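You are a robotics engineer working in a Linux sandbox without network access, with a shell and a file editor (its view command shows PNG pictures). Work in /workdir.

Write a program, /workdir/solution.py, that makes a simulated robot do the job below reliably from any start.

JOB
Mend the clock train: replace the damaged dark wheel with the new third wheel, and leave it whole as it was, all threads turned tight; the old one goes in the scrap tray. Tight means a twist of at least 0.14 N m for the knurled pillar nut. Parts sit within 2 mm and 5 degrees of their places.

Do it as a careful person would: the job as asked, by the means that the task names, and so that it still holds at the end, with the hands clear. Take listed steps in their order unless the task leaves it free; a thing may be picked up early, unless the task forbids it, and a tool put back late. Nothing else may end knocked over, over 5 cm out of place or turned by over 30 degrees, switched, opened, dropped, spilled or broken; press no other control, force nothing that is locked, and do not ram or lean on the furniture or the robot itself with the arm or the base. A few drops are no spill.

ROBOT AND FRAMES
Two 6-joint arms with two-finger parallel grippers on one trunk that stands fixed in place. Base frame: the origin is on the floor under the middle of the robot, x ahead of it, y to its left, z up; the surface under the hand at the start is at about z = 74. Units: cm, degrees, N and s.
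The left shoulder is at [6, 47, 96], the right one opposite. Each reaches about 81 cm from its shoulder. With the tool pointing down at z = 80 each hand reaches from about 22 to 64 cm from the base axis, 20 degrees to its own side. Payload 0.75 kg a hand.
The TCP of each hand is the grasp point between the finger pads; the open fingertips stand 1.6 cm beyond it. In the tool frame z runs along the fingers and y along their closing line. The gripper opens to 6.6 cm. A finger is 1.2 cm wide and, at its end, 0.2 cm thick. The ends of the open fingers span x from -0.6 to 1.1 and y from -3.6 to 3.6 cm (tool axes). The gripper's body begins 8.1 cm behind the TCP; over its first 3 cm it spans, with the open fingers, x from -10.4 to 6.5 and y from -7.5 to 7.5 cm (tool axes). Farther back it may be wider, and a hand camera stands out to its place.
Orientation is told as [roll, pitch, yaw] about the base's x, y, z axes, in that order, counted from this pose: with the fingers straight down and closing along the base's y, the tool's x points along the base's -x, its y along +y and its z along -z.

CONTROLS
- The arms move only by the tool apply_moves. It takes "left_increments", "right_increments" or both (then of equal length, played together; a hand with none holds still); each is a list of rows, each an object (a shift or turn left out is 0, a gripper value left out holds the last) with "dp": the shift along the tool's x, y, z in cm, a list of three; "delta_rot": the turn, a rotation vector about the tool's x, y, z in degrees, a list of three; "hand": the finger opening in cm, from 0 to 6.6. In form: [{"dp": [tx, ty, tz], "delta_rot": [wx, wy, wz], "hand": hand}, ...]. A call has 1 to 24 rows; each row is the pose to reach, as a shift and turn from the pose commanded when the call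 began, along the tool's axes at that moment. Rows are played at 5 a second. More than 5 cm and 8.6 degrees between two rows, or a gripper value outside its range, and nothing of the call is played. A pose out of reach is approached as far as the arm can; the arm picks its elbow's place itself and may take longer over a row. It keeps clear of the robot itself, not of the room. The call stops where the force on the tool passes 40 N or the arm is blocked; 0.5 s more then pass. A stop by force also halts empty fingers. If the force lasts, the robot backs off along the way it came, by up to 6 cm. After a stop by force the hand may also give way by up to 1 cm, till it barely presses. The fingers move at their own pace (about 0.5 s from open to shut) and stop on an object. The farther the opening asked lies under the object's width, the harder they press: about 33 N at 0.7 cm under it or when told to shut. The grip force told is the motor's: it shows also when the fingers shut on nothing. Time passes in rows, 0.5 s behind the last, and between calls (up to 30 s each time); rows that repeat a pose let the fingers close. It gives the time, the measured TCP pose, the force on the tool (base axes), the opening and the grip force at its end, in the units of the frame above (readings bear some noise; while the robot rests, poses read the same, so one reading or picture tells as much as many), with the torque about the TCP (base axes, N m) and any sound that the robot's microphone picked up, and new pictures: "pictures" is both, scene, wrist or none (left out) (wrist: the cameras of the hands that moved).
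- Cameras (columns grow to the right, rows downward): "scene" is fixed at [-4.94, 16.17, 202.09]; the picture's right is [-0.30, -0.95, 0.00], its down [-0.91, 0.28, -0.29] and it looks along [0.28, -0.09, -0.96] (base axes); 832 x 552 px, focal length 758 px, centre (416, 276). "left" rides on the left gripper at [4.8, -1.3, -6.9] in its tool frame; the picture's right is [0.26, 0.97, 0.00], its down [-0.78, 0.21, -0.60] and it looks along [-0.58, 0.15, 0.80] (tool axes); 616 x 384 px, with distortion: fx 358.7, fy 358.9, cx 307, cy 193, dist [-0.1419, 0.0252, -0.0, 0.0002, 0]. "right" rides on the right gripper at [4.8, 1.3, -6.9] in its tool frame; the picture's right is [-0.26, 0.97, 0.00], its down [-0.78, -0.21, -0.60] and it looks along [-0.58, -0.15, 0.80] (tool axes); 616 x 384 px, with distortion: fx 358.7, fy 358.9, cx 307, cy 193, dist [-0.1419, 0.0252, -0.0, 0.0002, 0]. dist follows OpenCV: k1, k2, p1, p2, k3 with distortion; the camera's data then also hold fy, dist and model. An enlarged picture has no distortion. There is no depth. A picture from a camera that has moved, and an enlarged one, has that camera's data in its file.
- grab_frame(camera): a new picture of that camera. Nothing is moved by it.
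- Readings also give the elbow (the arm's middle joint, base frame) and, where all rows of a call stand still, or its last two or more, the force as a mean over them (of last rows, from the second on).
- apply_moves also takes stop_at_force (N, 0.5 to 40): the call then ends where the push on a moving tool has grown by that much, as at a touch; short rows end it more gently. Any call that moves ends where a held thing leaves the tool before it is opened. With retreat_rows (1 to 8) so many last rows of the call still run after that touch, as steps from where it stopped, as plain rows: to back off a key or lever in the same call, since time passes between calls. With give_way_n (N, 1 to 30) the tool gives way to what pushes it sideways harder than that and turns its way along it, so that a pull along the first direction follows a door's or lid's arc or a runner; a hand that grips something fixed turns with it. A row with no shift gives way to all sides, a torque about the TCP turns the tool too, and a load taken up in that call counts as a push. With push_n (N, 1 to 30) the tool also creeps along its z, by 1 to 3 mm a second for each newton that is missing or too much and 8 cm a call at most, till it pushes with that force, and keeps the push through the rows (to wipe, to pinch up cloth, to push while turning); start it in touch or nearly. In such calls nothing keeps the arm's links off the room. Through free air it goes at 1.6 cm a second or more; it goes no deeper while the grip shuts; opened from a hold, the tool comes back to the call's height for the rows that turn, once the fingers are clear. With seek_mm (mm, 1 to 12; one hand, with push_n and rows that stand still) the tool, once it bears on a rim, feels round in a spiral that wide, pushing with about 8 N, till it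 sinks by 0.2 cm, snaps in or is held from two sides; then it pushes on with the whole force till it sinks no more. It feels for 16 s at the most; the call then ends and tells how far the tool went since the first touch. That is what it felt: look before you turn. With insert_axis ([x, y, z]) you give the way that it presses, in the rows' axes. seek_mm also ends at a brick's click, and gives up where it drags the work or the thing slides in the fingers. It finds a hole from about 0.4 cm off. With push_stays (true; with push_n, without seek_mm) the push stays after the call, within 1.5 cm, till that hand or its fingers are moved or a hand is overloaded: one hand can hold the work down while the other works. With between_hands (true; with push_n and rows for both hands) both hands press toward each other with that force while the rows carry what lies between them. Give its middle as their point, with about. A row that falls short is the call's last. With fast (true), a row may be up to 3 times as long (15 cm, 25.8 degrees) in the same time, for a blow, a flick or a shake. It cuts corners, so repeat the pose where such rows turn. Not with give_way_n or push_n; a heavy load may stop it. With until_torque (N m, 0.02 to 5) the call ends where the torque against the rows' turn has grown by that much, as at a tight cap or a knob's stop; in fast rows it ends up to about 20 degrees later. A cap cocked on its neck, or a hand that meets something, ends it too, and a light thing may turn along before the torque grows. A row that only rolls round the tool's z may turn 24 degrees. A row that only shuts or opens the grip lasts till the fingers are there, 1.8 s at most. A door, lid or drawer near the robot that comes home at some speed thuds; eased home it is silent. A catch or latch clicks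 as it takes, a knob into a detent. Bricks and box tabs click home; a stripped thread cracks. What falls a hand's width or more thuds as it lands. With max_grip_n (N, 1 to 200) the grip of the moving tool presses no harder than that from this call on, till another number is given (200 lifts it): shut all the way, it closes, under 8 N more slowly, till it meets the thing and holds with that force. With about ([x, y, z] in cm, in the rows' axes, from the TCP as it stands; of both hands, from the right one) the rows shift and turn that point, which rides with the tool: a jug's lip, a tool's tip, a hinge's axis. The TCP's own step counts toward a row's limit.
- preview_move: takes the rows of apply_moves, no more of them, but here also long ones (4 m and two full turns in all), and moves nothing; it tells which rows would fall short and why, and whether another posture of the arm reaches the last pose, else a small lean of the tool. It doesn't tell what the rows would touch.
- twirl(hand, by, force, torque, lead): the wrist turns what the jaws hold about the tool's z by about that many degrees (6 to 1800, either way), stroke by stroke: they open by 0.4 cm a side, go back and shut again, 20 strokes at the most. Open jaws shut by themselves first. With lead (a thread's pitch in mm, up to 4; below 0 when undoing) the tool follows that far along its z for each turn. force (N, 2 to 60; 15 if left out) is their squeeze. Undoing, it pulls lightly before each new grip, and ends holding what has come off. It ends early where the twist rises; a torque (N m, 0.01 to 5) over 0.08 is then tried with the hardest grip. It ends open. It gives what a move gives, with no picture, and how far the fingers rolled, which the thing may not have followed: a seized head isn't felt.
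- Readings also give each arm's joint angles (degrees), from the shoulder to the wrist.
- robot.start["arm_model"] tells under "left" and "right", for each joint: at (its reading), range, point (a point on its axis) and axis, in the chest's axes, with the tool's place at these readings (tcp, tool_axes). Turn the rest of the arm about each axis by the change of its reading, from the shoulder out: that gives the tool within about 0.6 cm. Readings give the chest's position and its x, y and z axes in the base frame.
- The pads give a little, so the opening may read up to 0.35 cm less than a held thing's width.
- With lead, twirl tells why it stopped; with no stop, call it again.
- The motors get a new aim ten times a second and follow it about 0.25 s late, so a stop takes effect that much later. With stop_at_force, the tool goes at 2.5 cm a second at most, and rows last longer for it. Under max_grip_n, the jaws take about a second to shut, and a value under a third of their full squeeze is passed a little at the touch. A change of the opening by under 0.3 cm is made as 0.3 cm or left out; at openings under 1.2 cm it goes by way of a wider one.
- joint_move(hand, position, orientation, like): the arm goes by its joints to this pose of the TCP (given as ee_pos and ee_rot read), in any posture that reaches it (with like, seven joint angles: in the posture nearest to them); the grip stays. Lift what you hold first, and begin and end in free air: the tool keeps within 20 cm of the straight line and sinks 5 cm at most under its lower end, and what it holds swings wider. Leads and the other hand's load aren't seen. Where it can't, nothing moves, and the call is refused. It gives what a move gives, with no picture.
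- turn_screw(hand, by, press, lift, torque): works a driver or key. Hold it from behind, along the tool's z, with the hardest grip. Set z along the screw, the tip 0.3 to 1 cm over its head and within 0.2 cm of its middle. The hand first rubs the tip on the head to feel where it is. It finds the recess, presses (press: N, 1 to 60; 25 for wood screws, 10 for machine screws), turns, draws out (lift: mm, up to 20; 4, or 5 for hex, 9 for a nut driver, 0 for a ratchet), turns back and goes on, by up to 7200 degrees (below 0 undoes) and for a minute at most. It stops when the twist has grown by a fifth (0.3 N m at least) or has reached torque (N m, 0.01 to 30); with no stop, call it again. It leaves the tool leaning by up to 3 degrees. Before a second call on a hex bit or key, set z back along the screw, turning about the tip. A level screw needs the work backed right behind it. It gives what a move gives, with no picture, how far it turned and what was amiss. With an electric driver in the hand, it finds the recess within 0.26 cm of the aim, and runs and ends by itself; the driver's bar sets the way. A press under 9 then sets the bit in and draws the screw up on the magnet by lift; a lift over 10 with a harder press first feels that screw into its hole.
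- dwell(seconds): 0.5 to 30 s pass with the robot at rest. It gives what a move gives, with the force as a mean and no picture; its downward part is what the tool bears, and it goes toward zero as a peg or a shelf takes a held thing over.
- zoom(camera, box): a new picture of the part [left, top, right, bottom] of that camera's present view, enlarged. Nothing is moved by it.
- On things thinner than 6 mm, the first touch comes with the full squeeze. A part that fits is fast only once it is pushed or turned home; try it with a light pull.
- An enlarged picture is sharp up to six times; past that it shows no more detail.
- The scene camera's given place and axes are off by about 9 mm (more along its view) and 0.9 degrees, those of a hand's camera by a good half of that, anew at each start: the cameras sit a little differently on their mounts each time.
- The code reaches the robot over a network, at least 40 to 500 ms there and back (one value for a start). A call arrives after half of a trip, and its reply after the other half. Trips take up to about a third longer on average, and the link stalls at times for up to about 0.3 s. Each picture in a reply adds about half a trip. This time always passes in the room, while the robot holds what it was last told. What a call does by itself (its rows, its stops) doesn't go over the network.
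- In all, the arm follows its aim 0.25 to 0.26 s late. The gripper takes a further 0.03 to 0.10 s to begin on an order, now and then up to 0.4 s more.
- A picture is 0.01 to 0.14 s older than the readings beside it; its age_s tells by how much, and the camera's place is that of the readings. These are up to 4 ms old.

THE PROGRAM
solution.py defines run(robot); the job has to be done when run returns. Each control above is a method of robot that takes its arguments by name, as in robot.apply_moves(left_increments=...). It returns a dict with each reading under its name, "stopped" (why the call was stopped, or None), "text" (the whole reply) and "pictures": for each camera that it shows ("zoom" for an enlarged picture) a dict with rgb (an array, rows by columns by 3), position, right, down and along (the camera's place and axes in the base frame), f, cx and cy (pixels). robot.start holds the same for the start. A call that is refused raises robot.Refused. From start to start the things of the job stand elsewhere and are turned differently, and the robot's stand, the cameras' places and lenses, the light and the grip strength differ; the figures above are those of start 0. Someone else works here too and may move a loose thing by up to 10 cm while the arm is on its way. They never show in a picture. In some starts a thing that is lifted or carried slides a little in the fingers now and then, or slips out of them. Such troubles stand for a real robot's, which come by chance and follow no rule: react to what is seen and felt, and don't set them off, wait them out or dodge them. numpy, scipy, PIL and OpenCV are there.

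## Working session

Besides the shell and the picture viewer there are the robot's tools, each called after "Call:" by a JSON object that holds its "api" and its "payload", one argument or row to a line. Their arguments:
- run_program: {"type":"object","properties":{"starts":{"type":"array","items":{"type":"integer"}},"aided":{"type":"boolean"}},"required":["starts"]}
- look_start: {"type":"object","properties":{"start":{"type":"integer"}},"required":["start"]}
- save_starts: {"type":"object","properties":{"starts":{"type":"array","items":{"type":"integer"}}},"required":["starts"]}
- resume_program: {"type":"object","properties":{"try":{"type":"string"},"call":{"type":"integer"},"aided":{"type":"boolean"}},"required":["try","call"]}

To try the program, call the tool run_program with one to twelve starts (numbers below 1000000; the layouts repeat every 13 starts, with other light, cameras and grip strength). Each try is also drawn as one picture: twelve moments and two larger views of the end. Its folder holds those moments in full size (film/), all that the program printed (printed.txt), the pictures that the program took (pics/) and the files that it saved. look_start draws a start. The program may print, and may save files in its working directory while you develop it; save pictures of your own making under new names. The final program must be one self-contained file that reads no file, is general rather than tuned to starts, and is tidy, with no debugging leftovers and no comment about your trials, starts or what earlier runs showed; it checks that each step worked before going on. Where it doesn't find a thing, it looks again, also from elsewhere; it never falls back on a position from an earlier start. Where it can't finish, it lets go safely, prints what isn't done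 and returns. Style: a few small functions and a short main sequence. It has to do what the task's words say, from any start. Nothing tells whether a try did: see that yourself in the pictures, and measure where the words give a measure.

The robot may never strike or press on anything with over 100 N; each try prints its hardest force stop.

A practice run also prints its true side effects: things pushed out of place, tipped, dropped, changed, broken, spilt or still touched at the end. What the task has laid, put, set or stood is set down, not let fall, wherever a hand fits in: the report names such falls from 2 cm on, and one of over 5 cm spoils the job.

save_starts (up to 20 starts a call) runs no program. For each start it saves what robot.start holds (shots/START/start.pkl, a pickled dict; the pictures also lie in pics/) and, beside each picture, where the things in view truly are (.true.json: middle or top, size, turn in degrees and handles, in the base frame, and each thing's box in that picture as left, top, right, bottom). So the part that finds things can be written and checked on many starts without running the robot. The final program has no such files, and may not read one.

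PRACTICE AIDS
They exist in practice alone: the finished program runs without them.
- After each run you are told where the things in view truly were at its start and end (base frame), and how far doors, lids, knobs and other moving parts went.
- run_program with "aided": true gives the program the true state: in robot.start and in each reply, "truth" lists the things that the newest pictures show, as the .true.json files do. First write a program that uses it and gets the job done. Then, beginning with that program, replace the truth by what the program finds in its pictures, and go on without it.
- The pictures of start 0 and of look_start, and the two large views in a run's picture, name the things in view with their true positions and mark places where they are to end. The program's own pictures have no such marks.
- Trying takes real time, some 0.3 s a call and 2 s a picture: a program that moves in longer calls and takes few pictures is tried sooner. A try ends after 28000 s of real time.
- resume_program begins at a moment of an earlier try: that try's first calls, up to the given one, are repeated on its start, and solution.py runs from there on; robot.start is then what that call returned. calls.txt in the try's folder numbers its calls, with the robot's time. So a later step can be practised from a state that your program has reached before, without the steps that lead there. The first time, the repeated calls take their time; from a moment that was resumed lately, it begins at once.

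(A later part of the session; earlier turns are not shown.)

Call:
{"api": "run_program", "payload": {
  "starts": [5,2,11,7],
  "aided": true
}}

```text
start 5: the program crashed; ended at 332 s after 175 calls; force stops 0; side effects: none; picture: runs/020_start5/film.png
truly, at the start (base frame, cm): spring barrel middle [38.5, -1.8, 78.9], turned -90.0 degrees; centre wheel middle [38.5, -5.5, 78.9], turned -90.0 degrees; third wheel middle [33.7, 23.4, 75.7], turned 78.0 degrees; escape wheel middle [38.5, -11.6, 78.9], turned -90.0 degrees; train bridge middle [38.5, -6.0, 81.8], turned -90.0 degrees; knurled pillar nut middle [38.5, 2.7, 82.7], turned -90.0 degrees; knurled pillar nut middle [38.5, -14.7, 82.7], turned -90.0 degrees; damaged dark wheel middle [38.5, -8.8, 78.9], turned -90.0 degrees; scrap top [35.5, -26.5, 74.4], turned -90.0 degrees; wheel block middle [36.0, 13.0, 75.0], turned -90.0 degrees; scrap tray middle [35.5, -26.5, 75.2], turned -90.0 degrees; sweep hand middle [25.5, 33.5, 76.1], turned -90.0 degrees; long clock hand middle [25.9, 39.0, 76.0], turned -90.0 degrees; leaflet middle [65.5, -8.2, 87.3], turned -99.0 degrees; hands board middle [25.7, 43.0, 75.0], turned -90.0 degrees; short clock hand middle [25.0, 44.5, 76.0], turned -90.0 degrees
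truly, at the end (base frame, cm): spring barrel middle [38.5, -1.8, 78.9], turned -90.0 degrees; centre wheel middle [38.5, -5.5, 78.9], turned -90.0 degrees; third wheel middle [33.7, 23.4, 75.7], turned 78.0 degrees; escape wheel middle [38.5, -11.6, 78.9], turned -90.0 degrees; train bridge middle [38.5, -6.0, 81.8], turned -90.0 degrees; knurled pillar nut middle [30.1, 6.3, 75.1], turned -130.0 degrees; knurled pillar nut middle [38.5, -14.7, 82.7], turned -90.0 degrees; damaged dark wheel middle [38.5, -8.8, 78.9], turned -90.0 degrees; scrap top [35.5, -26.5, 74.4], turned -90.0 degrees; wheel block middle [36.0, 13.1, 75.0], turned -89.0 degrees; leaflet middle [65.5, -8.2, 87.3], turned -99.0 degrees; scrap tray middle [35.5, -26.5, 75.2], turned -90.0 degrees; glazed clock bezel middle [42.0, 44.5, 74.7], turned -90.0 degrees; hands board middle [25.7, 43.0, 75.0], turned -90.0 degrees
n 6 tilt 1.6 [(38.7, 2.0, 83.3, -176.0, 38), (38.5, -14.7, 82.7, -90.0, 0)]
   seen  [0.87 0.28 0.42]
   pull True 1.24 [ 2.7 -3.8 -1.5]
   off after 0.00 turns
   resync moved [ 0.07 -0.09 -0.16 -0.42 -0.29  0.03]
CHECKPOINT sought call 151 t 302.8
== pecks
  sight k28 l t 305.5 True [ 0.01 -0.   -0.01  0.03 -0.01  0.01] sup 0.80 n 192 sd [0.06 0.06 0.04]
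  gauge False [0. 0. 0. 0. 0. 0.] at [ 1.28 -0.    2.27] sup 0.35 n 7 tilt 1.2 [(38.5, 2.3, 84.6, -175.0, 40), (38.5, -14.7, 82.7, -90.0, 0)]
  sight k29 l t 308.3 True [ 0.01 -0.    0.    0.03 -0.06 -0.04] sup 0.80 n 185 sd [0.04 0.04 0.04]
  gauge False [0. 0. 0. 0. 0. 0.] at [ 1.28 -0.    2.27] sup 0.44 n 8 tilt 0.1 [(39.1, 2.3, 84.3, -176.0, 39), (38.5, -14.7, 82.7, -90.0, 0)]
  settle True [-0.03  0.01 -0.19] [ 0.11  0.13 -0.04] dt 2.3
 PECK k30 aim [-0.15  0.26  0.  ] is [-0.08  0.24  0.64] rise 0.64 [(39.1, 2.2, 83.4, -176.0, 38), (38.5, -14.7, 82.7, -90.0, 0)]
  sight k31 l t 318.2 True [-0.02 -0.01  0.01 -0.02  0.05  0.01] sup 0.79 n 190 sd [0.05 0.05 0.04]
  gauge False [0. 0. 0. 0. 0. 0.] at [ 1.28 -0.    2.27] sup 0.44 n 8 tilt 0.2 [(38.9, 2.0, 83.9, -175.0, 39), (38.5, -14.7, 82.7, -90.0, 0)]
  settle True [-0.04 -0.03  0.06] [0.05 0.05 0.07] dt 1.4
 PECK k32 aim [ 0.08  0.1  -0.31] is [0.09 0.08 0.3 ] rise 0.61 [(38.9, 2.0, 83.2, -173.0, 43), (38.5, -14.7, 82.7, -90.0, 0)]
  settle True [-0.15  0.02  0.06] [-0.17 -0.19 -0.17] dt 0.0
   stroke t 331.9 turns 0.00 rise 0.60 before 0.06 after -0.18 [-0.06  0.14] F [ 3.3 -4.4 -1.7] Tz 0.02 1.67 0.0 -0.22>-0.15
Traceback (most recent call last):
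  File "solution.py", line 1813, in run
    print('== screw', screw_on(shop, hand, nut)); let_go(shop, hand, nut)
                      ~~~~~~~~^^^^^^^^^^^^^^^^^
  File "solution.py", line 1577, in screw_on
    free = wrench.stroke(wrench.ends[0], wrench.EASY_GRIP, press=.15 * (not caught), until_torque=.1)
  File "solution.py", line 1703, in g
    def g(*a, **k): return w(f, *a, **k)
                           ~^^^^^^^^^^^^
  File "solution.py", line 1739, in _
    try: return f(s, *a, **k)
                ~^^^^^^^^^^^^
  File "solution.py", line 1528, in stroke
    raise Lost(f'the {self.nut.name} is not between the fingers')
<run_path>.Lost: the first pillar nut is not between the fingers

start 2: the program crashed; ended at 189 s after 100 calls; force stops 0; side effects: none; picture: runs/020_start2/film.png
truly, at the start (base frame, cm): spring barrel middle [54.2, -7.3, 78.9], turned -135.0 degrees; centre wheel middle [51.6, -9.9, 78.9], turned -135.0 degrees; third wheel middle [50.6, 18.2, 75.7], turned 56.0 degrees; escape wheel middle [47.3, -14.2, 78.9], turned -135.0 degrees; train bridge middle [51.3, -10.3, 81.8], turned -135.0 degrees; knurled pillar nut middle [57.4, -4.1, 82.7], turned -135.0 degrees; knurled pillar nut middle [45.1, -16.4, 82.7], turned -135.0 degrees; damaged dark wheel middle [49.3, -12.2, 78.9], turned -135.0 degrees; scrap top [34.6, -22.6, 74.4], turned -135.0 degrees; scrap tray middle [34.6, -22.6, 75.2], turned -135.0 degrees; wheel block middle [55.6, 10.5, 75.0], turned -129.0 degrees; leaflet middle [72.5, -24.0, 87.3], turned -151.0 degrees
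truly, at the end (base frame, cm): spring barrel middle [54.2, -7.3, 78.9], turned -135.0 degrees; centre wheel middle [51.6, -9.9, 78.9], turned -135.0 degrees; third wheel middle [50.6, 18.2, 75.7], turned 56.0 degrees; escape wheel middle [47.3, -14.2, 78.9], turned -135.0 degrees; train bridge middle [51.3, -10.3, 81.8], turned -135.0 degrees; knurled pillar nut middle [62.8, 4.1, 74.6], turned 146.0 degrees; knurled pillar nut middle [45.1, -16.4, 82.7], turned -135.0 degrees; damaged dark wheel middle [49.3, -12.2, 78.9], turned -135.0 degrees; scrap top [34.6, -22.6, 74.4], turned -135.0 degrees; scrap tray middle [34.6, -22.6, 75.2], turned -135.0 degrees
   0.03  0.02] dt 0.0
   stroke t 155.8 turns 5.45 rise 0.54 before -0.16 after -0.16 [0.11 0.03] F [-8.1 -4.9 -0.9] Tz -0.09 2.04 33.1 0.00>0.00
  settle True [-0.06 -0.1   0.04] [-0.03  0.14 -0.22] dt 0.0
   stroke t 160.3 turns 5.67 rise 0.57 before 0.04 after -0.07 [ 0.02 -0.1 ] F [-11.   -6.9   1.8] Tz -0.08 2.06 32.6 0.00>0.00
  settle True [-0.07  0.02  0.01] [-0.09 -0.07  0.01] dt 0.0
   stroke t 164.7 turns 5.89 rise 0.59 before 0.01 after -0.05 [0.05 0.02] F [-11.8  -7.1   2.3] Tz -0.03 2.06 32.8 0.03>0.02
  settle True [0.11 0.02 0.05] [-0.02  0.12  0.1 ] dt 0.0
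   stroke t 169.1 turns 6.12 rise 0.60 before 0.05 after -0.04 [-0.12  0.02] F [-6.8 -4.   0. ] Tz -0.06 2.04 33.3 -0.03>-0.01
   pull False -0.02 [2.3 2.6 4.1]
  settle True [0.02 0.06 0.05] [ 0.15 -0.06  0.2 ] dt 0.0
   stroke t 175.5 turns 6.34 rise 0.60 before 0.05 after 0.23 [-0.04  0.06] F [-6.9 -4.2  1.9] Tz -0.04 2.08 33.3 0.08>0.05
   pull False 0.10 [1.  0.5 3.9]
  settle True [ 0.03 -0.01  0.1 ] [-0.08 -0.08  0.03] dt 0.0
   stroke t 181.9 turns 6.34 rise 0.60 before 0.10 after -0.06 [-0.08 -0.01] F [-5.7 -2.7 -0.1] Tz -0.05 0.0 26.1 0.08>0.05
Trying again: the first pillar nut is not between the fingers.
  spot k8 first pillar nut True [63.65  2.52 74.7 ] az -0 tilt 0 sup 0.89 n 42 cpu 0.1
Traceback (most recent call last):
  File "solution.py", line 1800, in run
    persist(shop, take_out, nut)
    ~~~~~~~^^^^^^^^^^^^^^^^^^^^^
  File "solution.py", line 1703, in g
    def g(*a, **k): return w(f, *a, **k)
                           ~^^^^^^^^^^^^
  File "solution.py", line 1749, in _
    print('==', step.__name__, part.name, 't', w.robot.last['time'], time.strftime('%H:%M')); f(w, step, part); checkpoint(w.robot, '%s%d' % (step.__name__, w.parts.index(part)), w)
                                                                                              ~^^^^^^^^^^^^^^^
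  File "solution.py", line 1627, in persist
    return step(shop, part)
  File "solution.py", line 1602, in take_out
    bring(shop, part, fitting_holds(shop, part))
    ~~~~~^^^^^^^^^^^^^^^^^^^^^^^^^^^^^^^^^^^^^^^
  File "solution.py", line 1408, in bring
    raise Failed(f'the {part.name} cannot be taken from where it is')
<run_path>.Failed: the first pillar nut cannot be taken from where it is

start 11: the program ran to its end; ended at 417 s after 243 calls; force stops 0; side effects: ct nut0 is still touched; picture: runs/020_start11/film.png
truly, at the start (base frame, cm): spring barrel middle [38.5, 8.2, 78.9], turned -90.0 degrees; centre wheel middle [38.5, 4.5, 78.9], turned -90.0 degrees; third wheel middle [43.9, 7.4, 76.9], turned 176.0 degrees; escape wheel middle [38.5, -1.6, 78.9], turned -90.0 degrees; train bridge middle [38.5, 4.0, 81.8], turned -90.0 degrees; knurled pillar nut middle [38.5, 12.7, 82.7], turned -90.0 degrees; knurled pillar nut middle [38.5, -4.7, 82.7], turned -90.0 degrees; damaged dark wheel middle [38.5, 1.3, 78.9], turned -90.0 degrees; scrap top [35.5, -16.5, 74.4], turned -90.0 degrees; wheel block middle [36.0, 23.0, 75.0], turned -90.0 degrees; scrap tray middle [35.5, -16.5, 75.2], turned -90.0 degrees; leaflet middle [62.0, 15.7, 87.3], turned -85.0 degrees; sweep hand middle [25.5, 43.5, 76.1], turned -90.0 degrees; long clock hand middle [25.8, 49.0, 76.0], turned -90.0 degrees
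truly, at the end (base frame, cm): spring barrel middle [38.5, 8.2, 78.9], turned -90.0 degrees; centre wheel middle [38.5, 4.5, 78.9], turned -90.0 degrees; third wheel middle [43.9, 7.4, 76.9], turned 176.0 degrees; escape wheel middle [38.5, -1.6, 78.9], turned -90.0 degrees; train bridge middle [38.5, 4.0, 81.8], turned -90.0 degrees; knurled pillar nut middle [38.8, 11.4, 85.8], turned -57.0 degrees; knurled pillar nut middle [38.5, -4.7, 82.7], turned -90.0 degrees; damaged dark wheel middle [38.5, 1.3, 78.9], turned -90.0 degrees; scrap top [35.5, -16.5, 74.4], turned -90.0 degrees; wheel block middle [36.0, 23.0, 75.0], turned -90.0 degrees; leaflet middle [62.0, 15.7, 87.3], turned -85.0 degrees; scrap tray middle [35.5, -16.5, 75.2], turned -90.0 degrees; sweep hand middle [25.5, 43.5, 76.1], turned -90.0 degrees; long clock hand middle [25.8, 49.0, 76.0], turned -90.0 degrees
   0.01] sup 0.70 n 246 sd [0.02 0.02 0.02]
  gauge False [0. 0. 0. 0. 0. 0.] at [1.37 0.   1.1 ] sup 0.17 n 4 tilt 0.0 [(38.6, 11.7, 83.4, -57.0, 23), (38.5, -4.7, 82.7, -90.0, 0)]
  settle True [-0.03  0.02  0.05] [-0.09  0.19  0.13] dt 3.7
 PECK k36 aim [-0.03  0.11  0.07] is [0.2  0.24 0.9 ] rise 0.82 [(38.7, 11.4, 82.9, -58.0, 22), (38.5, -4.7, 82.7, -90.0, 0)]
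  sight k37 l t 347.2 True [-0.02  0.01  0.01 -0.01  0.02  0.01] sup 0.64 n 236 sd [0.02 0.02 0.02]
  gauge False [0. 0. 0. 0. 0. 0.] at [1.37 0.   1.1 ] sup 0.15 n 3 tilt 0.3 [(38.2, 11.5, 83.5, -57.0, 23), (38.5, -4.7, 82.7, -90.0, 0)]
  settle True [-0.05 -0.01  0.02] [ 0.09 -0.09  0.07] dt 3.8
 PECK k38 aim [-0.03 -0.13  0.07] is [ 0.01 -0.1   0.99] rise 0.92 [(38.4, 11.5, 83.0, -58.0, 23), (38.5, -4.7, 82.7, -90.0, 0)]
  sight k39 l t 358.1 True [ 0.02 -0.   -0.    0.03 -0.01  0.02] sup 0.65 n 244 sd [0.02 0.02 0.02]
  gauge False [0. 0. 0. 0. 0. 0.] at [1.37 0.   1.1 ] sup 0.15 n 3 tilt 0.3 [(38.6, 11.4, 83.5, -58.0, 23), (38.5, -4.7, 82.7, -90.0, 0)]
  settle False [-0.01  0.   -0.13] [-0.07 -0.09 -0.31] dt 6.3
 PECK k40 aim [0.19 0.09 0.07] is [0.43 0.3  0.88] rise 0.81 [(38.8, 11.2, 82.9, -57.0, 22), (38.5, -4.7, 82.7, -90.0, 0)]
  sight k41 l t 373.1 True [ 0.02 -0.01 -0.01 -0.   -0.03 -0.05] sup 0.66 n 247 sd [0.03 0.03 0.02]
  gauge False [0. 0. 0. 0. 0. 0.] at [1.37 0.   1.1 ] sup 0.17 n 4 tilt 0.1 [(38.4, 12.0, 83.7, -58.0, 23), (38.5, -4.7, 82.7, -90.0, 0)]
  settle False [-0.04 -0.04 -0.  ] [-0.07  0.28 -0.09] dt 6.0
 PECK k42 aim [-0.25 -0.11  0.07] is [ 0.16 -0.09  0.9 ] rise 0.82 [(38.4, 11.4, 82.9, -57.0, 23), (38.5, -4.7, 82.7, -90.0, 0)]
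  sight k43 l t 388.3 True [-0.06 -0.04  0.02 -0.02  0.07  0.03] sup 0.64 n 244 sd [0.02 0.02 0.02]
  gauge False [0. 0. 0. 0. 0. 0.] at [1.37 0.   1.1 ] sup 0.15 n 3 tilt 0.2 [(38.6, 11.3, 83.4, -57.0, 23), (38.5, -4.7, 82.7, -90.0, 0)]
  settle True [ 0.04 -0.02 -0.02] [ 0.1  -0.16 -0.22] dt 5.0
 PECK k44 aim [ 0.19 -0.11  0.07] is [ 0.27 -0.01  0.92] rise 0.85 [(38.5, 11.3, 82.9, -57.0, 23), (38.5, -4.7, 82.7, -90.0, 0)]
  sight k45 l t 400.6 True [ 0.02  0.02 -0.    0.09 -0.04 -0.01] sup 0.67 n 244 sd [0.03 0.03 0.02]
  gauge False [0. 0. 0. 0. 0. 0.] at [1.37 0.   1.1 ] sup 0.31 n 8 tilt 0.2 [(38.5, 11.9, 83.6, -57.0, 23), (38.5, -4.7, 82.7, -90.0, 0)]
  settle False [-0.05  0.04  0.03] [0.19 0.1  0.05] dt 6.0
 PECK k46 aim [-0.25  0.09  0.07] is [0.05 0.12 0.94] rise 0.87 [(38.6, 11.5, 83.0, -57.0, 24), (38.5, -4.7, 82.7, -90.0, 0)]

start 7: the program ran to its end; ended at 391 s after 195 calls; force stops 0; side effects: ct nut0 is still touched; picture: runs/020_start7/film.png
truly, at the start (base frame, cm): spring barrel middle [50.7, -10.8, 78.9], turned -135.0 degrees; centre wheel middle [48.1, -13.5, 78.9], turned -135.0 degrees; third wheel middle [42.4, -2.4, 75.7], turned -130.0 degrees; escape wheel middle [43.8, -17.8, 78.9], turned -135.0 degrees; train bridge middle [47.7, -13.8, 81.8], turned -135.0 degrees; knurled pillar nut middle [53.9, -7.6, 82.7], turned -135.0 degrees; knurled pillar nut middle [41.6, -19.9, 82.7], turned -135.0 degrees; damaged dark wheel middle [45.8, -15.8, 78.9], turned -135.0 degrees; scrap top [36.9, -27.3, 74.4], turned 47.0 degrees; scrap tray middle [36.9, -27.3, 75.2], turned 47.0 degrees; wheel block middle [59.4, 1.4, 75.0], turned -135.0 degrees; leaflet middle [73.2, -25.6, 87.3], turned -136.0 degrees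; sweep hand middle [66.5, 23.3, 76.1], turned -135.0 degrees
truly, at the end (base frame, cm): spring barrel middle [50.7, -10.8, 78.9], turned -135.0 degrees; centre wheel middle [48.1, -13.5, 78.9], turned -135.0 degrees; third wheel middle [42.4, -2.4, 75.7], turned -130.0 degrees; escape wheel middle [43.8, -17.8, 78.9], turned -135.0 degrees; train bridge middle [47.7, -13.8, 81.8], turned -135.0 degrees; knurled pillar nut middle [55.8, -6.0, 83.8], turned -45.0 degrees; knurled pillar nut middle [41.6, -19.9, 82.7], turned -135.0 degrees; damaged dark wheel middle [45.8, -15.8, 78.9], turned -135.0 degrees; scrap top [36.9, -27.3, 74.4], turned 47.0 degrees; wheel block middle [59.4, 1.4, 75.0], turned -135.0 degrees; leaflet middle [73.2, -25.6, 87.3], turned -136.0 degrees; scrap tray middle [36.9, -27.3, 75.2], turned 47.0 degrees; sweep hand middle [66.5, 23.3, 76.1], turned -135.0 degrees; long clock hand middle [70.6, 27.0, 76.0], turned -135.0 degrees; glazed clock bezel middle [85.9, 19.4, 74.7], turned -135.0 degrees; hands board middle [73.3, 29.9, 75.0], turned -135.0 degrees
]
   >> the right tool went since the first touch: [0.59, 0.56, -0.62] | stopped in row 2 (right hand): it sank and bears again, or is held from two sides; the commanded pose is now the measured one
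   after [-1.49  0.07  0.21] t 350.5 F [ 0.3  0.  -0.4] stopped in row 2 (right hand): it sank and bears again, or is held from two sides; the commanded pose is now the measured one 2.05
   rest  [-1.48  0.07  0.21] [ 0.01 -0.02  0.03 -0.   -0.02  0.01] F [ 0.8  0.6 -0.1]
  sight k31 r t 351.7 True [ 0.    0.02  0.01  0.23 -0.11 -0.45] sup 0.70 n 60 sd [0.03 0.02 0.03]
  gauge False [0. 0. 0. 0. 0. 0.] at [ 0.22 -0.04  2.09] sup 0.25 n 4 tilt 3.6 [(54.9, -6.7, 83.1, -46.0, 5), (41.6, -19.9, 82.7, -135.0, 0)]
   seen  [-1.51  0.06  0.23]
   pull True 1.29 [ 0.  -0.3 -2.9]
   off after 0.00 turns
   resync moved [ 0.53  0.28  2.14  1.24 -1.77 -0.4 ]
  sight k32 r t 359.3 True [-0.01 -0.02 -0.03 -0.07  0.09  0.42] sup 0.82 n 216 sd [0.04 0.03 0.04]
  sight k33 r t 361.7 True [-0.02 -0.01  0.03 -0.04  0.06 -0.07] sup 0.91 n 35 sd [0.08 0.06 0.08]
  gauge False [0. 0. 0. 0. 0. 0.] at [1.22 0.   1.01] sup 0.38 n 6 tilt 1.2 [(54.9, -6.6, 86.7, -46.0, 4), (41.6, -19.9, 82.7, -135.0, 0)]
  sight k34 r t 363.6 True [ 0.01 -0.    0.01 -0.02 -0.    0.02] sup 0.87 n 39 sd [0.07 0.06 0.07]
  gauge False [0. 0. 0. 0. 0. 0.] at [1.22 0.   1.01] sup 0.18 n 3 tilt 1.3 [(55.5, -7.1, 85.5, -46.0, 4), (41.6, -19.9, 82.7, -135.0, 0)]
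  settle False [-0.02  0.21  0.37] [ 0.26 -0.31 -0.18] dt 5.2
 SEEK (0, -0.3) from [-0.13  0.14  1.72] t 368.8 F [-0.4 -0.3  0.3] lag [ 0.29 -0.43 -0.84  0.21  0.08 -0.16]
   >> the right tool went since the first touch: [-0.13, 0.03, -5.26] | stopped in row 2 (right hand): it sank and bears again, or is held from two sides; the commanded pose is now the measured one
   after [-0.23 -0.09 -5.39] t 382.5 F [-0.6 -0.7  1. ] stopped in row 2 (right hand): it sank and bears again, or is held from two sides; the commanded pose is now the measured one 2.05
   rest  [-0.23 -0.09 -5.38] [-0.   -0.01 -0.   -0.    0.01  0.  ] F [-0.8 -0.6 -0.2]
  sight k35 r t 383.6 False [-0.01 -0.02  0.01 -0.01  0.01 -0.02] sup 0.16 n 13 sd [0.1  0.11 0.13]
  gauge False [0. 0. 0. 0. 0. 0.] at [1.22 0.   1.01] sup 0.08 n 1 tilt 6.8 [(55.0, -6.5, 77.0, -45.0, 18), (41.6, -19.9, 82.7, -135.0, 0)]
   seen  [-0.22 -0.08 -5.37]
   pull True 1.72 [ 0.5  0.1 -1.8]
   off after 0.00 turns
   resync moved [ 0.3   0.16  0.97  0.58 -0.86 -0.32]
CHECKPOINT sought call 193 t 389.0
== pecks
```

```bash
cd /workdir; for s in 5 11 7; do echo "=== $s"; grep -v "stroke t\|settle\|sight" runs/020_start$s/printed.txt | cut -c1-190 | sed 's/, (38.5, -14.7, 82.7, -90.0, 0)//; s/, (38.5, -4.7, 82.7, -90.0, 0)//; s/, (41.6, -19.9, 82.7, -135.0, 0)//; s/stopped in row.*//' | sed -n '6,44p'; done
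```

```text
=== 5
first pillar nut [0, 0, 15, 15, 23, 30, 23, 37, 30, 37]
== take_out first pillar nut t 28.7 10:38
   pull True 1.59 [ 0.8  0.  -2.6]
  gauge True [ 0.   -0.05  0.01  0.   -0.   -0.  ] at [ 0.2  -0.05  2.37] sup 1.00 n 18 tilt 0.4 [(38.6, 2.6, 85.0, 127.0, 1)]
  gauge True [-0.01  0.   -0.01  0.    0.   -0.  ] at [ 0.19 -0.04  2.37] sup 1.00 n 18 tilt 0.2 [(30.5, -0.7, 78.8, -38.0, 2)]
CHECKPOINT take_out0 call 57 t 137.8
  spot k10 first pillar nut True [29.94 -2.55 75.26] az -1 tilt 0 sup 0.94 n 62 cpu 0.1
  gauge True [-0.15 -0.02 -0.08  0.    0.   -0.  ] at [ 0.25 -0.02  1.85] sup 0.84 n 16 tilt 0.5 [(30.6, -1.2, 78.8, -38.0, 1)]
CHECKPOINT held0 call 67 t 151.1
  gauge True [ 0.01  0.    0.   -0.    0.    0.  ] at [ 0.25 -0.02  1.86] sup 0.89 n 17 tilt 0.5 [(38.7, 2.7, 85.7, -37.0, 1)]
  gauge True [ 0.  0.  0. -0. -0. -0.] at [ 0.25 -0.02  1.86] sup 0.89 n 17 tilt 0.4 [(38.6, 2.8, 84.3, -37.0, 0)]
 SEEK (0, 0) from [-0.02  0.03  1.37] t 157.9 F [-1.7  2.6 -0.4] lag [ 0.14 -0.57 -0.87  0.32  0.18 -0.13]
   >> the left tool went since the first touch: [-0.15, 0.12, -0.59] | 
   after [0.12 0.04 0.35] t 169.1 F [-2.5  1.7 -1.4] 
   rest  [0.12 0.04 0.35] [ 0. -0.  0. -0. -0.  0.] F [-1.3  1.2 -2.1]
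  gauge True [ 0.07  0.04  0.03 -0.   -0.    0.  ] at [0.32 0.02 1.89] sup 0.89 n 17 tilt 0.2 [(38.5, 2.7, 83.3, -30.0, 0)]
   seen  [0.04 0.03 0.31]
   pull True 1.08 [-0.3 -0.6 -2.5]
   off after 0.00 turns
   resync moved [ 0.01  0.01  0.38 -0.09 -0.04 -0.01]
  gauge True [ 0.15 -0.03  0.09 -0.   -0.    0.  ] at [ 0.43 -0.03  1.69] sup 0.99 n 19 tilt 0.4 [(38.4, 2.8, 85.8, -30.0, 0)]
  gauge True [-0. -0. -0. -0. -0.  0.] at [ 0.43 -0.03  1.69] sup 1.00 n 20 tilt 0.1 [(38.5, 2.4, 84.4, -30.0, 0)]
 SEEK (0.25, 0) from [0.18 0.14 1.15] t 183.9 F [ 1.  -2.2 -0.8] lag [ 0.02 -1.59 -1.2   0.34  0.56 -0.2 ]
   >> the left tool went since the first touch: [0.1, -0.24, -0.62] | 
   after [0.74 0.45 0.27] t 193.1 F [-1.7  2.7 -0.6] 
   rest  [0.73 0.44 0.29] [ 0.01  0.04 -0.12 -0.02  0.17  0.01] F [-2.4  3.4  0.3]
  gauge False [0. 0. 0. 0. 0. 0.] at [ 0.43 -0.03  1.69] sup 0.25 n 5 tilt 2.1 [(39.0, 1.9, 83.3, -25.0, 35)]
   seen  [0.73 0.45 0.3 ]
   pull True 1.39 [ 0.4 -0.5 -2.4]
   off after 0.00 turns
   resync moved [ 0.02  0.    0.36 -0.24 -0.21  0.  ]
  gauge False [0. 0. 0. 0. 0. 0.] at [1.27 0.   1.36] sup 0.24 n 5 tilt 0.5 [(38.3, 1.9, 85.5, -55.0, 36)]
  gauge False [0. 0. 0. 0. 0. 0.] at [1.27 0.   1.36] sup 0.28 n 5 tilt 0.5 [(38.5, 2.0, 84.3, -55.0, 36)]
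 SEEK (-0.2, 0.2) from [-0.23  0.16  1.45] t 207.3 F [-0.1  0.1 -2.2] lag [ 0.01 -1.71 -0.51 -0.04 -0.08 -0.11]
   >> the left tool went since the first touch: [0.38, 0.02, -0.04]
   after [0.21 0.91 0.21] t 226.3 F [ 5.5 -8.1  6.4] None 2.06
   rest  [0.19 0.91 0.21] [-0.01 -0.04  0.08  0.   -0.04 -0.01] F [ 5.8 -8.1  7.3]
  gauge False [0. 0. 0. 0. 0. 0.] at [1.27 0.   1.36] sup 0.44 n 9 tilt 2.6 [(39.4, 1.6, 82.9, -56.0, 30)]
   seen  [0.21 0.91 0.21]
=== 11
first pillar nut [0, 15, 23, 30, 37, 37, 30]
== take_out first pillar nut t 31.0 10:38
   pull True 1.37 [ 0.5 -0.6 -3. ]
  gauge True [-0.21 -0.01 -0.11  0.   -0.    0.  ] at [ 0.2  -0.01  1.89] sup 0.84 n 16 tilt 0.3 [(38.4, 12.9, 84.7, 145.0, 0)]
  gauge True [-0. -0. -0.  0. -0. -0.] at [ 0.19 -0.02  1.89] sup 0.85 n 17 tilt 0.5 [(29.2, 4.6, 78.6, -31.0, 1)]
CHECKPOINT take_out0 call 50 t 136.8
  spot k10 first pillar nut True [31.48  5.1  75.27] az 0 tilt 0 sup 0.82 n 54 cpu 0.1
  gauge True [-0.01 -0.   -0.    0.    0.    0.  ] at [ 0.2  -0.    1.98] sup 0.90 n 18 tilt 0.8 [(29.2, 4.6, 78.3, -31.0, 1)]
CHECKPOINT held0 call 59 t 150.3
  gauge True [-0. -0.  0. -0. -0.  0.] at [ 0.2  -0.01  1.98] sup 0.90 n 18 tilt 0.2 [(38.2, 13.0, 85.6, -17.0, 0)]
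  gauge True [ 0.  0.  0.  0. -0.  0.] at [ 0.2  -0.01  1.98] sup 0.90 n 18 tilt 0.3 [(38.3, 12.9, 84.4, -17.0, 1)]
 SEEK (0, 0) from [-0.01  0.03  1.33] t 158.2 F [ 0.2 -0.5 -0.3] lag [ 0.14 -0.96 -0.69 -0.09 -0.11  0.49]
   >> the left tool went since the first touch: [-0.27, 0.22, -0.38] | 
   after [0.06 0.08 0.43] t 171.1 F [ 1.3 -0.3  2.8] 
   rest  [0.06 0.08 0.43] [ 0.  0. -0. -0.  0.  0.] F [ 1.3 -0.7  2.3]
  gauge True [-0.05  0.01 -0.02 -0.   -0.   -0.  ] at [0.15 0.   1.96] sup 0.89 n 17 tilt 2.4 [(38.5, 12.7, 83.3, -16.0, 0)]
   seen  [0.08 0.09 0.47]
   pull True 1.33 [ 0.4  0.4 -3. ]
   off after 0.00 turns
   resync moved [ 0.17 -0.12  0.26 -0.14 -0.14  0.  ]
  gauge True [ 0.15 -0.01  0.08 -0.   -0.   -0.  ] at [ 0.26 -0.01  1.91] sup 0.95 n 19 tilt 0.3 [(38.4, 12.7, 85.3, -16.0, 0)]
  gauge True [-0.01  0.   -0.    0.   -0.    0.  ] at [ 0.26 -0.    1.9 ] sup 0.79 n 15 tilt 0.2 [(38.6, 12.4, 84.1, -16.0, 0)]
 SEEK (0.25, 0) from [0.26 0.15 1.31] t 187.7 F [ 2.6 -3.4 -2. ] lag [ 0.05 -1.93 -0.24 -0.3   0.07 -0.02]
   >> the left tool went since the first touch: [0.26, -0.29, -0.5] | 
   after [0.83 0.76 0.5 ] t 203.4 F [ 0.5  0.2 -0.9] 
   rest  [0.84 0.76 0.5 ] [-0.03  0.01 -0.02  0.13  0.01 -0.11] F [-0.2  0.6  0.7]
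  gauge True [-0.09 -0.   -0.05  0.    0.    0.  ] at [ 0.17 -0.01  1.86] sup 0.89 n 17 tilt 2.9 [(39.2, 11.9, 83.2, -15.0, 8)]
   seen  [0.87 0.82 0.55]
   pull True 1.35 [-0.4 -0.1 -2.4]
   off after 0.00 turns
   resync moved [ 0.24 -0.17  0.3  -0.22 -0.35  0.41]
  gauge False [0. 0. 0. 0. 0. 0.] at [1.19 0.   1.71] sup 0.14 n 3 tilt 0.2 [(39.1, 12.0, 85.4, -15.0, 8)]
  gauge False [0. 0. 0. 0. 0. 0.] at [1.19 0.   1.71] sup 0.14 n 3 tilt 0.3 [(39.2, 12.3, 84.0, -15.0, 8)]
 SEEK (-0.2, 0.2) from [-0.28 -0.    1.39] t 214.0 F [ 0.  -0.6  1.3] lag [-0.33 -0.59 -0.14  0.25 -0.06 -0.18]
   >> the left tool went since the first touch: [0.73, 0.01, -0.92] | 
   after [-0.18  0.83  0.01] t 228.6 F [-0.1  0.1  1.2] 
   rest  [-0.17  0.82  0.01] [-0.03  0.   -0.    0.13  0.   -0.1 ] F [ 0.4 -0.1  0.2]
  gauge False [0. 0. 0. 0. 0. 0.] at [1.19 0.   1.71] sup 0.29 n 6 tilt 0.3 [(40.0, 12.2, 82.7, -14.0, 15)]
   seen  [-0.16  0.81  0.  ]
=== 7
first pillar nut [23, 37, 15, 30]
== take_out first pillar nut t 28.1 10:38
   pull True 1.40 [-7.6 -4.7 -0.7]
  gauge True [ 0.12 -0.03  0.08  0.    0.    0.  ] at [ 0.33 -0.03  2.32] sup 1.00 n 16 tilt 0.3 [(54.0, -7.9, 84.7, -82.0, 1)]
  gauge True [ 0.01 -0.02  0.   -0.   -0.    0.  ] at [ 0.34 -0.05  2.32] sup 1.00 n 16 tilt 0.3 [(39.2, -7.7, 79.0, -135.0, 1)]
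CHECKPOINT take_out0 call 78 t 179.3
  spot k11 first pillar nut True [41.77 -7.22 75.09] az 0 tilt 0 sup 0.86 n 55 cpu 0.1
  gauge True [-0.05 -0.02 -0.05 -0.    0.   -0.  ] at [ 0.55 -0.02  1.93] sup 1.00 n 16 tilt 0.4 [(39.5, -7.3, 79.0, -134.0, 1)]
CHECKPOINT held0 call 86 t 190.3
  gauge True [-0. -0. -0. -0.  0. -0.] at [ 0.55 -0.03  1.93] sup 0.88 n 14 tilt 1.2 [(53.4, -8.1, 84.9, -119.0, 1)]
  gauge True [ 0.    0.01  0.   -0.   -0.   -0.  ] at [ 0.55 -0.01  1.94] sup 1.00 n 16 tilt 0.6 [(53.7, -7.9, 84.2, -120.0, 1)]
 SEEK (0, 0) from [0.01 0.03 1.42] t 198.7 F [0.2 0.8 0.5] lag [-0.1  -1.24 -0.53  0.02 -0.33  0.11]
   >> the right tool went since the first touch: [-0.35, -0.3, -0.39] | 
   after [-0.1   0.01  0.42] t 211.4 F [-2.2 -1.8  3.3] 
   rest  [-0.09  0.    0.43] [ 0.01 -0.03  0.03 -0.   -0.    0.01] F [-2.1 -1.1  0.8]
  gauge True [-0.03 -0.02 -0.03  0.   -0.   -0.  ] at [ 0.52 -0.03  1.91] sup 0.81 n 13 tilt 2.5 [(53.9, -7.6, 83.3, -119.0, 0)]
   seen  [-0.09  0.02  0.47]
   pull True 1.15 [-0.4  0.3 -2.6]
   off after 0.00 turns
   resync moved [ 0.04  0.09  0.27  0.14  0.   -0.16]
  gauge True [ 0.15 -0.03  0.11  0.   -0.    0.  ] at [ 0.56 -0.03  1.93] sup 1.00 n 16 tilt 0.3 [(53.8, -7.9, 85.6, -119.0, 0)]
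  gauge True [-0.    0.01  0.   -0.   -0.    0.  ] at [ 0.56 -0.02  1.93] sup 0.94 n 15 tilt 0.1 [(54.1, -7.6, 84.4, -119.0, 0)]
 SEEK (0.25, 0) from [-0.24  0.08  1.31] t 226.0 F [ 3.5  2.  -1.1] lag [-0.1  -2.22 -0.74  0.33 -0.11 -0.  ]
   >> the right tool went since the first touch: [0.17, 0.16, -0.44]
   after [-1.32  0.07  0.11] t 245.4 F [-4.3 -2.7  7.3] None 2.08
   rest  [-1.34  0.06  0.1 ] [ 0.01  0.05 -0.08 -0.01  0.03  0.02] F [-3.8 -1.8  7.4]
  gauge False [0. 0. 0. 0. 0. 0.] at [ 0.56 -0.02  1.93] sup 0.27 n 4 tilt 2.8 [(54.7, -6.8, 83.0, -118.0, 19)]
   seen  [-1.37  0.05  0.12]
   pull False -0.00 [1.6 2.5 6.4]
   pull False -0.27 [-4.2 -0.8  8.1]
LOST the first pillar nut is not between the fingers
  spot k20 first pillar nut True [50.8  -3.66 74.84] az -0 tilt 0 sup 0.73 n 35 cpu 0.1
  spot k22 first pillar nut True [50.63 -3.61 74.88] az -0 tilt 0 sup 0.84 n 52 cpu 0.1
  gauge True [ 0.03 -0.    0.02  0.    0.   -0.  ] at [ 0.34 -0.    1.89] sup 1.00 n 16 tilt 1.3 [(47.8, -3.8, 77.3, -29.0, 1)]
  gauge True [ 0.01 -0.    0.01  0.    0.    0.  ] at [ 0.35 -0.01  1.89] sup 1.00 n 16 tilt 0.6 [(36.4, -7.4, 78.8, -65.0, 0)]
  spot k26 first pillar nut True [38.97 -7.55 74.84] az 1 tilt 0 sup 0.87 n 52 cpu 0.1
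  gauge False [0. 0. 0. 0. 0. 0.] at [0.29 0.   2.15] sup 0.19 n 3 tilt 2.2 [(36.0, -8.0, 78.3, -64.0, 1)]
CHECKPOINT held0 call 157 t 322.9
  gauge True [-0.07 -0.04 -0.06 -0.   -0.   -0.  ] at [ 0.22 -0.04  2.09] sup 0.81 n 13 tilt 2.1 [(53.2, -8.2, 84.4, -48.0, 2)]
```

```bash
cd /workdir; nproc; grep -n -B2 -A7 ">>" runs/018_start7/printed.txt | cut -c1-220 | tail -60; grep -h ">>" runs/01[0-9]*/printed.txt | cut -c1-200 | sed 's/[0-9.-]\+/N/g' | sort | uniq -c | sort -rn | head
```

```text
2
43-  gauge True [-0.03  0.04 -0.1   0.38 -9.44 -0.13] at [-0.06  0.04  1.82] sup 0.73 n 54 tilt 8.8 [(41.2, -8.7, 74.7, -152.0, 0), (52.9, -21.0, 78.4, -81.0, 0)]
44-CHECKPOINT held1 call 248 t 495.7
45:   >> stopped in row 5 (right hand): the held thing left the tool; the commanded pose is now the measured one
46-Trying again: the pillar nut slipped out of the fingers.
47-  spot k19 pillar nut True [ 57.52 -26.37  74.84] az -1 tilt 0 sup 0.87 n 41 cpu 0.1
48-  sight k20 r t 510.6 False [-0.02  0.01  0.14 -0.21 -0.18 -0.01] sup 0.00 n 0 sd [0.15 0.16 0.15]
49-  spot k21 pillar nut True [ 57.23 -26.38  74.84] az 0 tilt 0 sup 0.89 n 57 cpu 0.1
50-  settle False [0.02 0.   0.14] [ 0.19 -0.    0.14] dt 3.2
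51-  sight k22 r t 522.0 False [-0.    0.    0.   -0.01 -0.01 -0.  ] sup 0.00 n 0 sd [0.15 0.16 0.15]
52-  gauge True [ 0.01  0.03 -0.07  0.21 -2.01 -0.12] at [0.62 0.03 2.12] sup 0.87 n 54 tilt 3.5 [(41.2, -8.7, 74.7, -152.0, 0), (55.5, -26.3, 80.4, 43.0, 3)]
--
123-   stroke t 742.4 turns 4.45 rise 0.21 before 0.33 after 0.15 [ 0.28 -0.21] F [2.1 1.6 4.3] Tz 0.09 2.05 17.8
124-   stroke t 752.2 turns 5.33 rise 0.12 before -0.08 after -0.02 [0.17 0.04] F [ 7.1  4.  -6.9] Tz 0.13 2.05 18.5
125:   >> stopped in row 14 (right hand): the torque grew by the amount asked; the commanded pose is now the measured one
126-   stroke t 763.2 turns 6.06 rise 0.04 before -0.05 after -0.03 [0.17 0.01] F [ 0.3  1.  -1.9] Tz -0.13 2.0 15.8
127-   stroke t 766.4 turns 6.07 rise 0.04 before -0.06 after -0.10 [-0.32 -0.17] F [ 7.5  4.8 -2.1] Tz 0.18 2.05 30.4
128-   stroke t 767.8 turns 6.08 rise 0.04 before -0.10 after -0.08 [-0.3  -0.08] F [-1.3 -2.4  0.1] Tz 0.17 2.05 29.5
129-   stroke t 769.2 turns 6.09 rise 0.04 before -0.08 after -0.10 [-0.26 -0.07] F [ 7.   4.3 -2.6] Tz 0.23 2.05 29.7
130-   stroke t 770.5 turns 6.10 rise 0.04 before -0.10 after -0.09 [-0.23 -0.08] F [ 2.9  0.5 -6.4] Tz 0.34 2.05 29.8
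131-   tighten True [(41.2, -8.7, 74.7, -152.0, 0), (41.6, -19.9, 82.7, 51.0, 0)]
132-CHECKPOINT fit1 call 441 t 774.9
      2    >> stopped in row N (left hand): the held thing left the tool; the commanded pose is now the measured one
      1    >> stopped in row N (right hand): the torque grew by the amount asked; the commanded pose is now the measured one
      1    >> stopped in row N (right hand): the held thing left the tool; the commanded pose is now the measured one
```

```bash
cd /workdir; ls runs/018_start7 | grep -v "^k[0-9]" | head -20; grep -n "stopped'" runs/018_start7/*.py; sed -n '425,436p' runs/018_start7/calls.txt | cut -c1-250; grep -n "seek" runs/020_start5/calls.txt | cut -c1-300 | head -3
```

```text
calls.txt
film
film.png
fit1.ck
fit2.ck
fit3.ck
fit5.ck
held0.ck
held1.ck
held2.ck
held3.ck
held5.ck
pics
printed.txt
solution.py
666:            self.aim = self.joints if self.reply['stopped'] else rows[first:first + 24][-1]
669:            if self.reply['stopped']:
425 720.4 s apply_moves
426 725.0 s apply_moves
427 731.2 s apply_moves
428 736.2 s apply_moves
429 742.4 s apply_moves
430 746.6 s apply_moves
431 752.2 s apply_moves
432 756.6 s apply_moves
433 763.2 s apply_moves
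434 764.8 s apply_moves
435 766.4 s apply_moves
436 767.8 s apply_moves
```

```bash
cd /workdir; grep -A14 "SEEK (0, 0)" runs/020_start5/printed.txt | cut -c1-170; grep -B3 -A12 "LOST" runs/020_start7/printed.txt | cut -c1-170
```

```text
 SEEK (0, 0) from [-0.02  0.03  1.37] t 157.9 F [-1.7  2.6 -0.4] lag [ 0.14 -0.57 -0.87  0.32  0.18 -0.13]
   >> the left tool went since the first touch: [-0.15, 0.12, -0.59] | stopped in row 2 (left hand): it sank and bears again, or is held from two sides; the commanded pos
   after [0.12 0.04 0.35] t 169.1 F [-2.5  1.7 -1.4] stopped in row 2 (left hand): it sank and bears again, or is held from two sides; the commanded pose is now the measu
   rest  [0.12 0.04 0.35] [ 0. -0.  0. -0. -0.  0.] F [-1.3  1.2 -2.1]
  sight k14 l t 170.3 True [-0.01  0.   -0.01 -0.03 -0.   -0.01] sup 0.86 n 215 sd [0.05 0.05 0.04]
  gauge True [ 0.07  0.04  0.03 -0.   -0.    0.  ] at [0.32 0.02 1.89] sup 0.89 n 17 tilt 0.2 [(38.5, 2.7, 83.3, -30.0, 0), (38.5, -14.7, 82.7, -90.0, 0)]
   seen  [0.04 0.03 0.31]
   pull True 1.08 [-0.3 -0.6 -2.5]
   off after 0.00 turns
   resync moved [ 0.01  0.01  0.38 -0.09 -0.04 -0.01]
  sight k15 l t 177.1 True [-0.02 -0.01  0.02  0.04  0.01 -0.04] sup 0.80 n 210 sd [0.04 0.05 0.04]
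  gauge True [ 0.15 -0.03  0.09 -0.   -0.    0.  ] at [ 0.43 -0.03  1.69] sup 0.99 n 19 tilt 0.4 [(38.4, 2.8, 85.8, -30.0, 0), (38.5, -14.7, 82.7, -90.0, 0)]
  sight k16 l t 178.7 True [-0.   -0.01 -0.   -0.03  0.03  0.01] sup 0.83 n 211 sd [0.03 0.04 0.04]
  gauge True [-0. -0. -0. -0. -0.  0.] at [ 0.43 -0.03  1.69] sup 1.00 n 20 tilt 0.1 [(38.5, 2.4, 84.4, -30.0, 0), (38.5, -14.7, 82.7, -90.0, 0)]
  settle False [ 0.02  0.03 -0.2 ] [ 0.08 -0.19 -0.24] dt 5.2
   pull False -0.27 [-4.2 -0.8  8.1]
  settle False [ 0.63 -1.06 -1.22] [-0.54  0.63 -1.4 ] dt 2.2
   stroke t 261.6 turns 0.18 rise 0.60 before -1.22 after -0.76 [-0.25 -0.73] F [-5.3 -5.6  7.8] Tz -0.11 0.51 29.9 -0.35>-0.13
LOST the first pillar nut is not between the fingers
  spot k20 first pillar nut True [50.8  -3.66 74.84] az -0 tilt 0 sup 0.73 n 35 cpu 0.1
  sight k21 l t 275.8 True [-0.05  0.05 -0.05  0.07  0.52 -0.02] sup 0.64 n 273 sd [0.04 0.04 0.04]
  spot k22 first pillar nut True [50.63 -3.61 74.88] az -0 tilt 0 sup 0.84 n 52 cpu 0.1
  settle False [ 0.01  0.03 -0.25] [0.28 0.03 0.12] dt 3.2
  sight k23 l t 286.9 True [-0.07  0.06  0.03 -0.25  0.05  0.05] sup 0.67 n 184 sd [0.04 0.03 0.04]
  gauge True [ 0.03 -0.    0.02  0.    0.   -0.  ] at [ 0.34 -0.    1.89] sup 1.00 n 16 tilt 1.3 [(47.8, -3.8, 77.3, -29.0, 1), (41.6, -19.9, 82.7, -135.0, 0)]
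  sight k24 l t 291.2 True [ 0.04  0.12  0.05  0.29 -0.51  0.04] sup 0.67 n 150 sd [0.09 0.15 0.09]
  gauge True [ 0.01 -0.    0.01  0.    0.    0.  ] at [ 0.35 -0.01  1.89] sup 1.00 n 16 tilt 0.6 [(36.4, -7.4, 78.8, -65.0, 0), (41.6, -19.9, 82.7, -135.0, 0)]
  sight k25 r t 312.1 True [-0.17 -0.1   0.02  0.06 -0.13 -0.33] sup 0.71 n 178 sd [0.12 0.11 0.06]
  spot k26 first pillar nut True [38.97 -7.55 74.84] az 1 tilt 0 sup 0.87 n 52 cpu 0.1
  settle False [-0.53  0.15 -0.09] [ 0.18  0.96 -0.37] dt 3.0
  sight k27 r t 322.9 True [ 0.    0.01 -0.02  0.    0.06  0.05] sup 0.93 n 189 sd [0.09 0.08 0.05]
```

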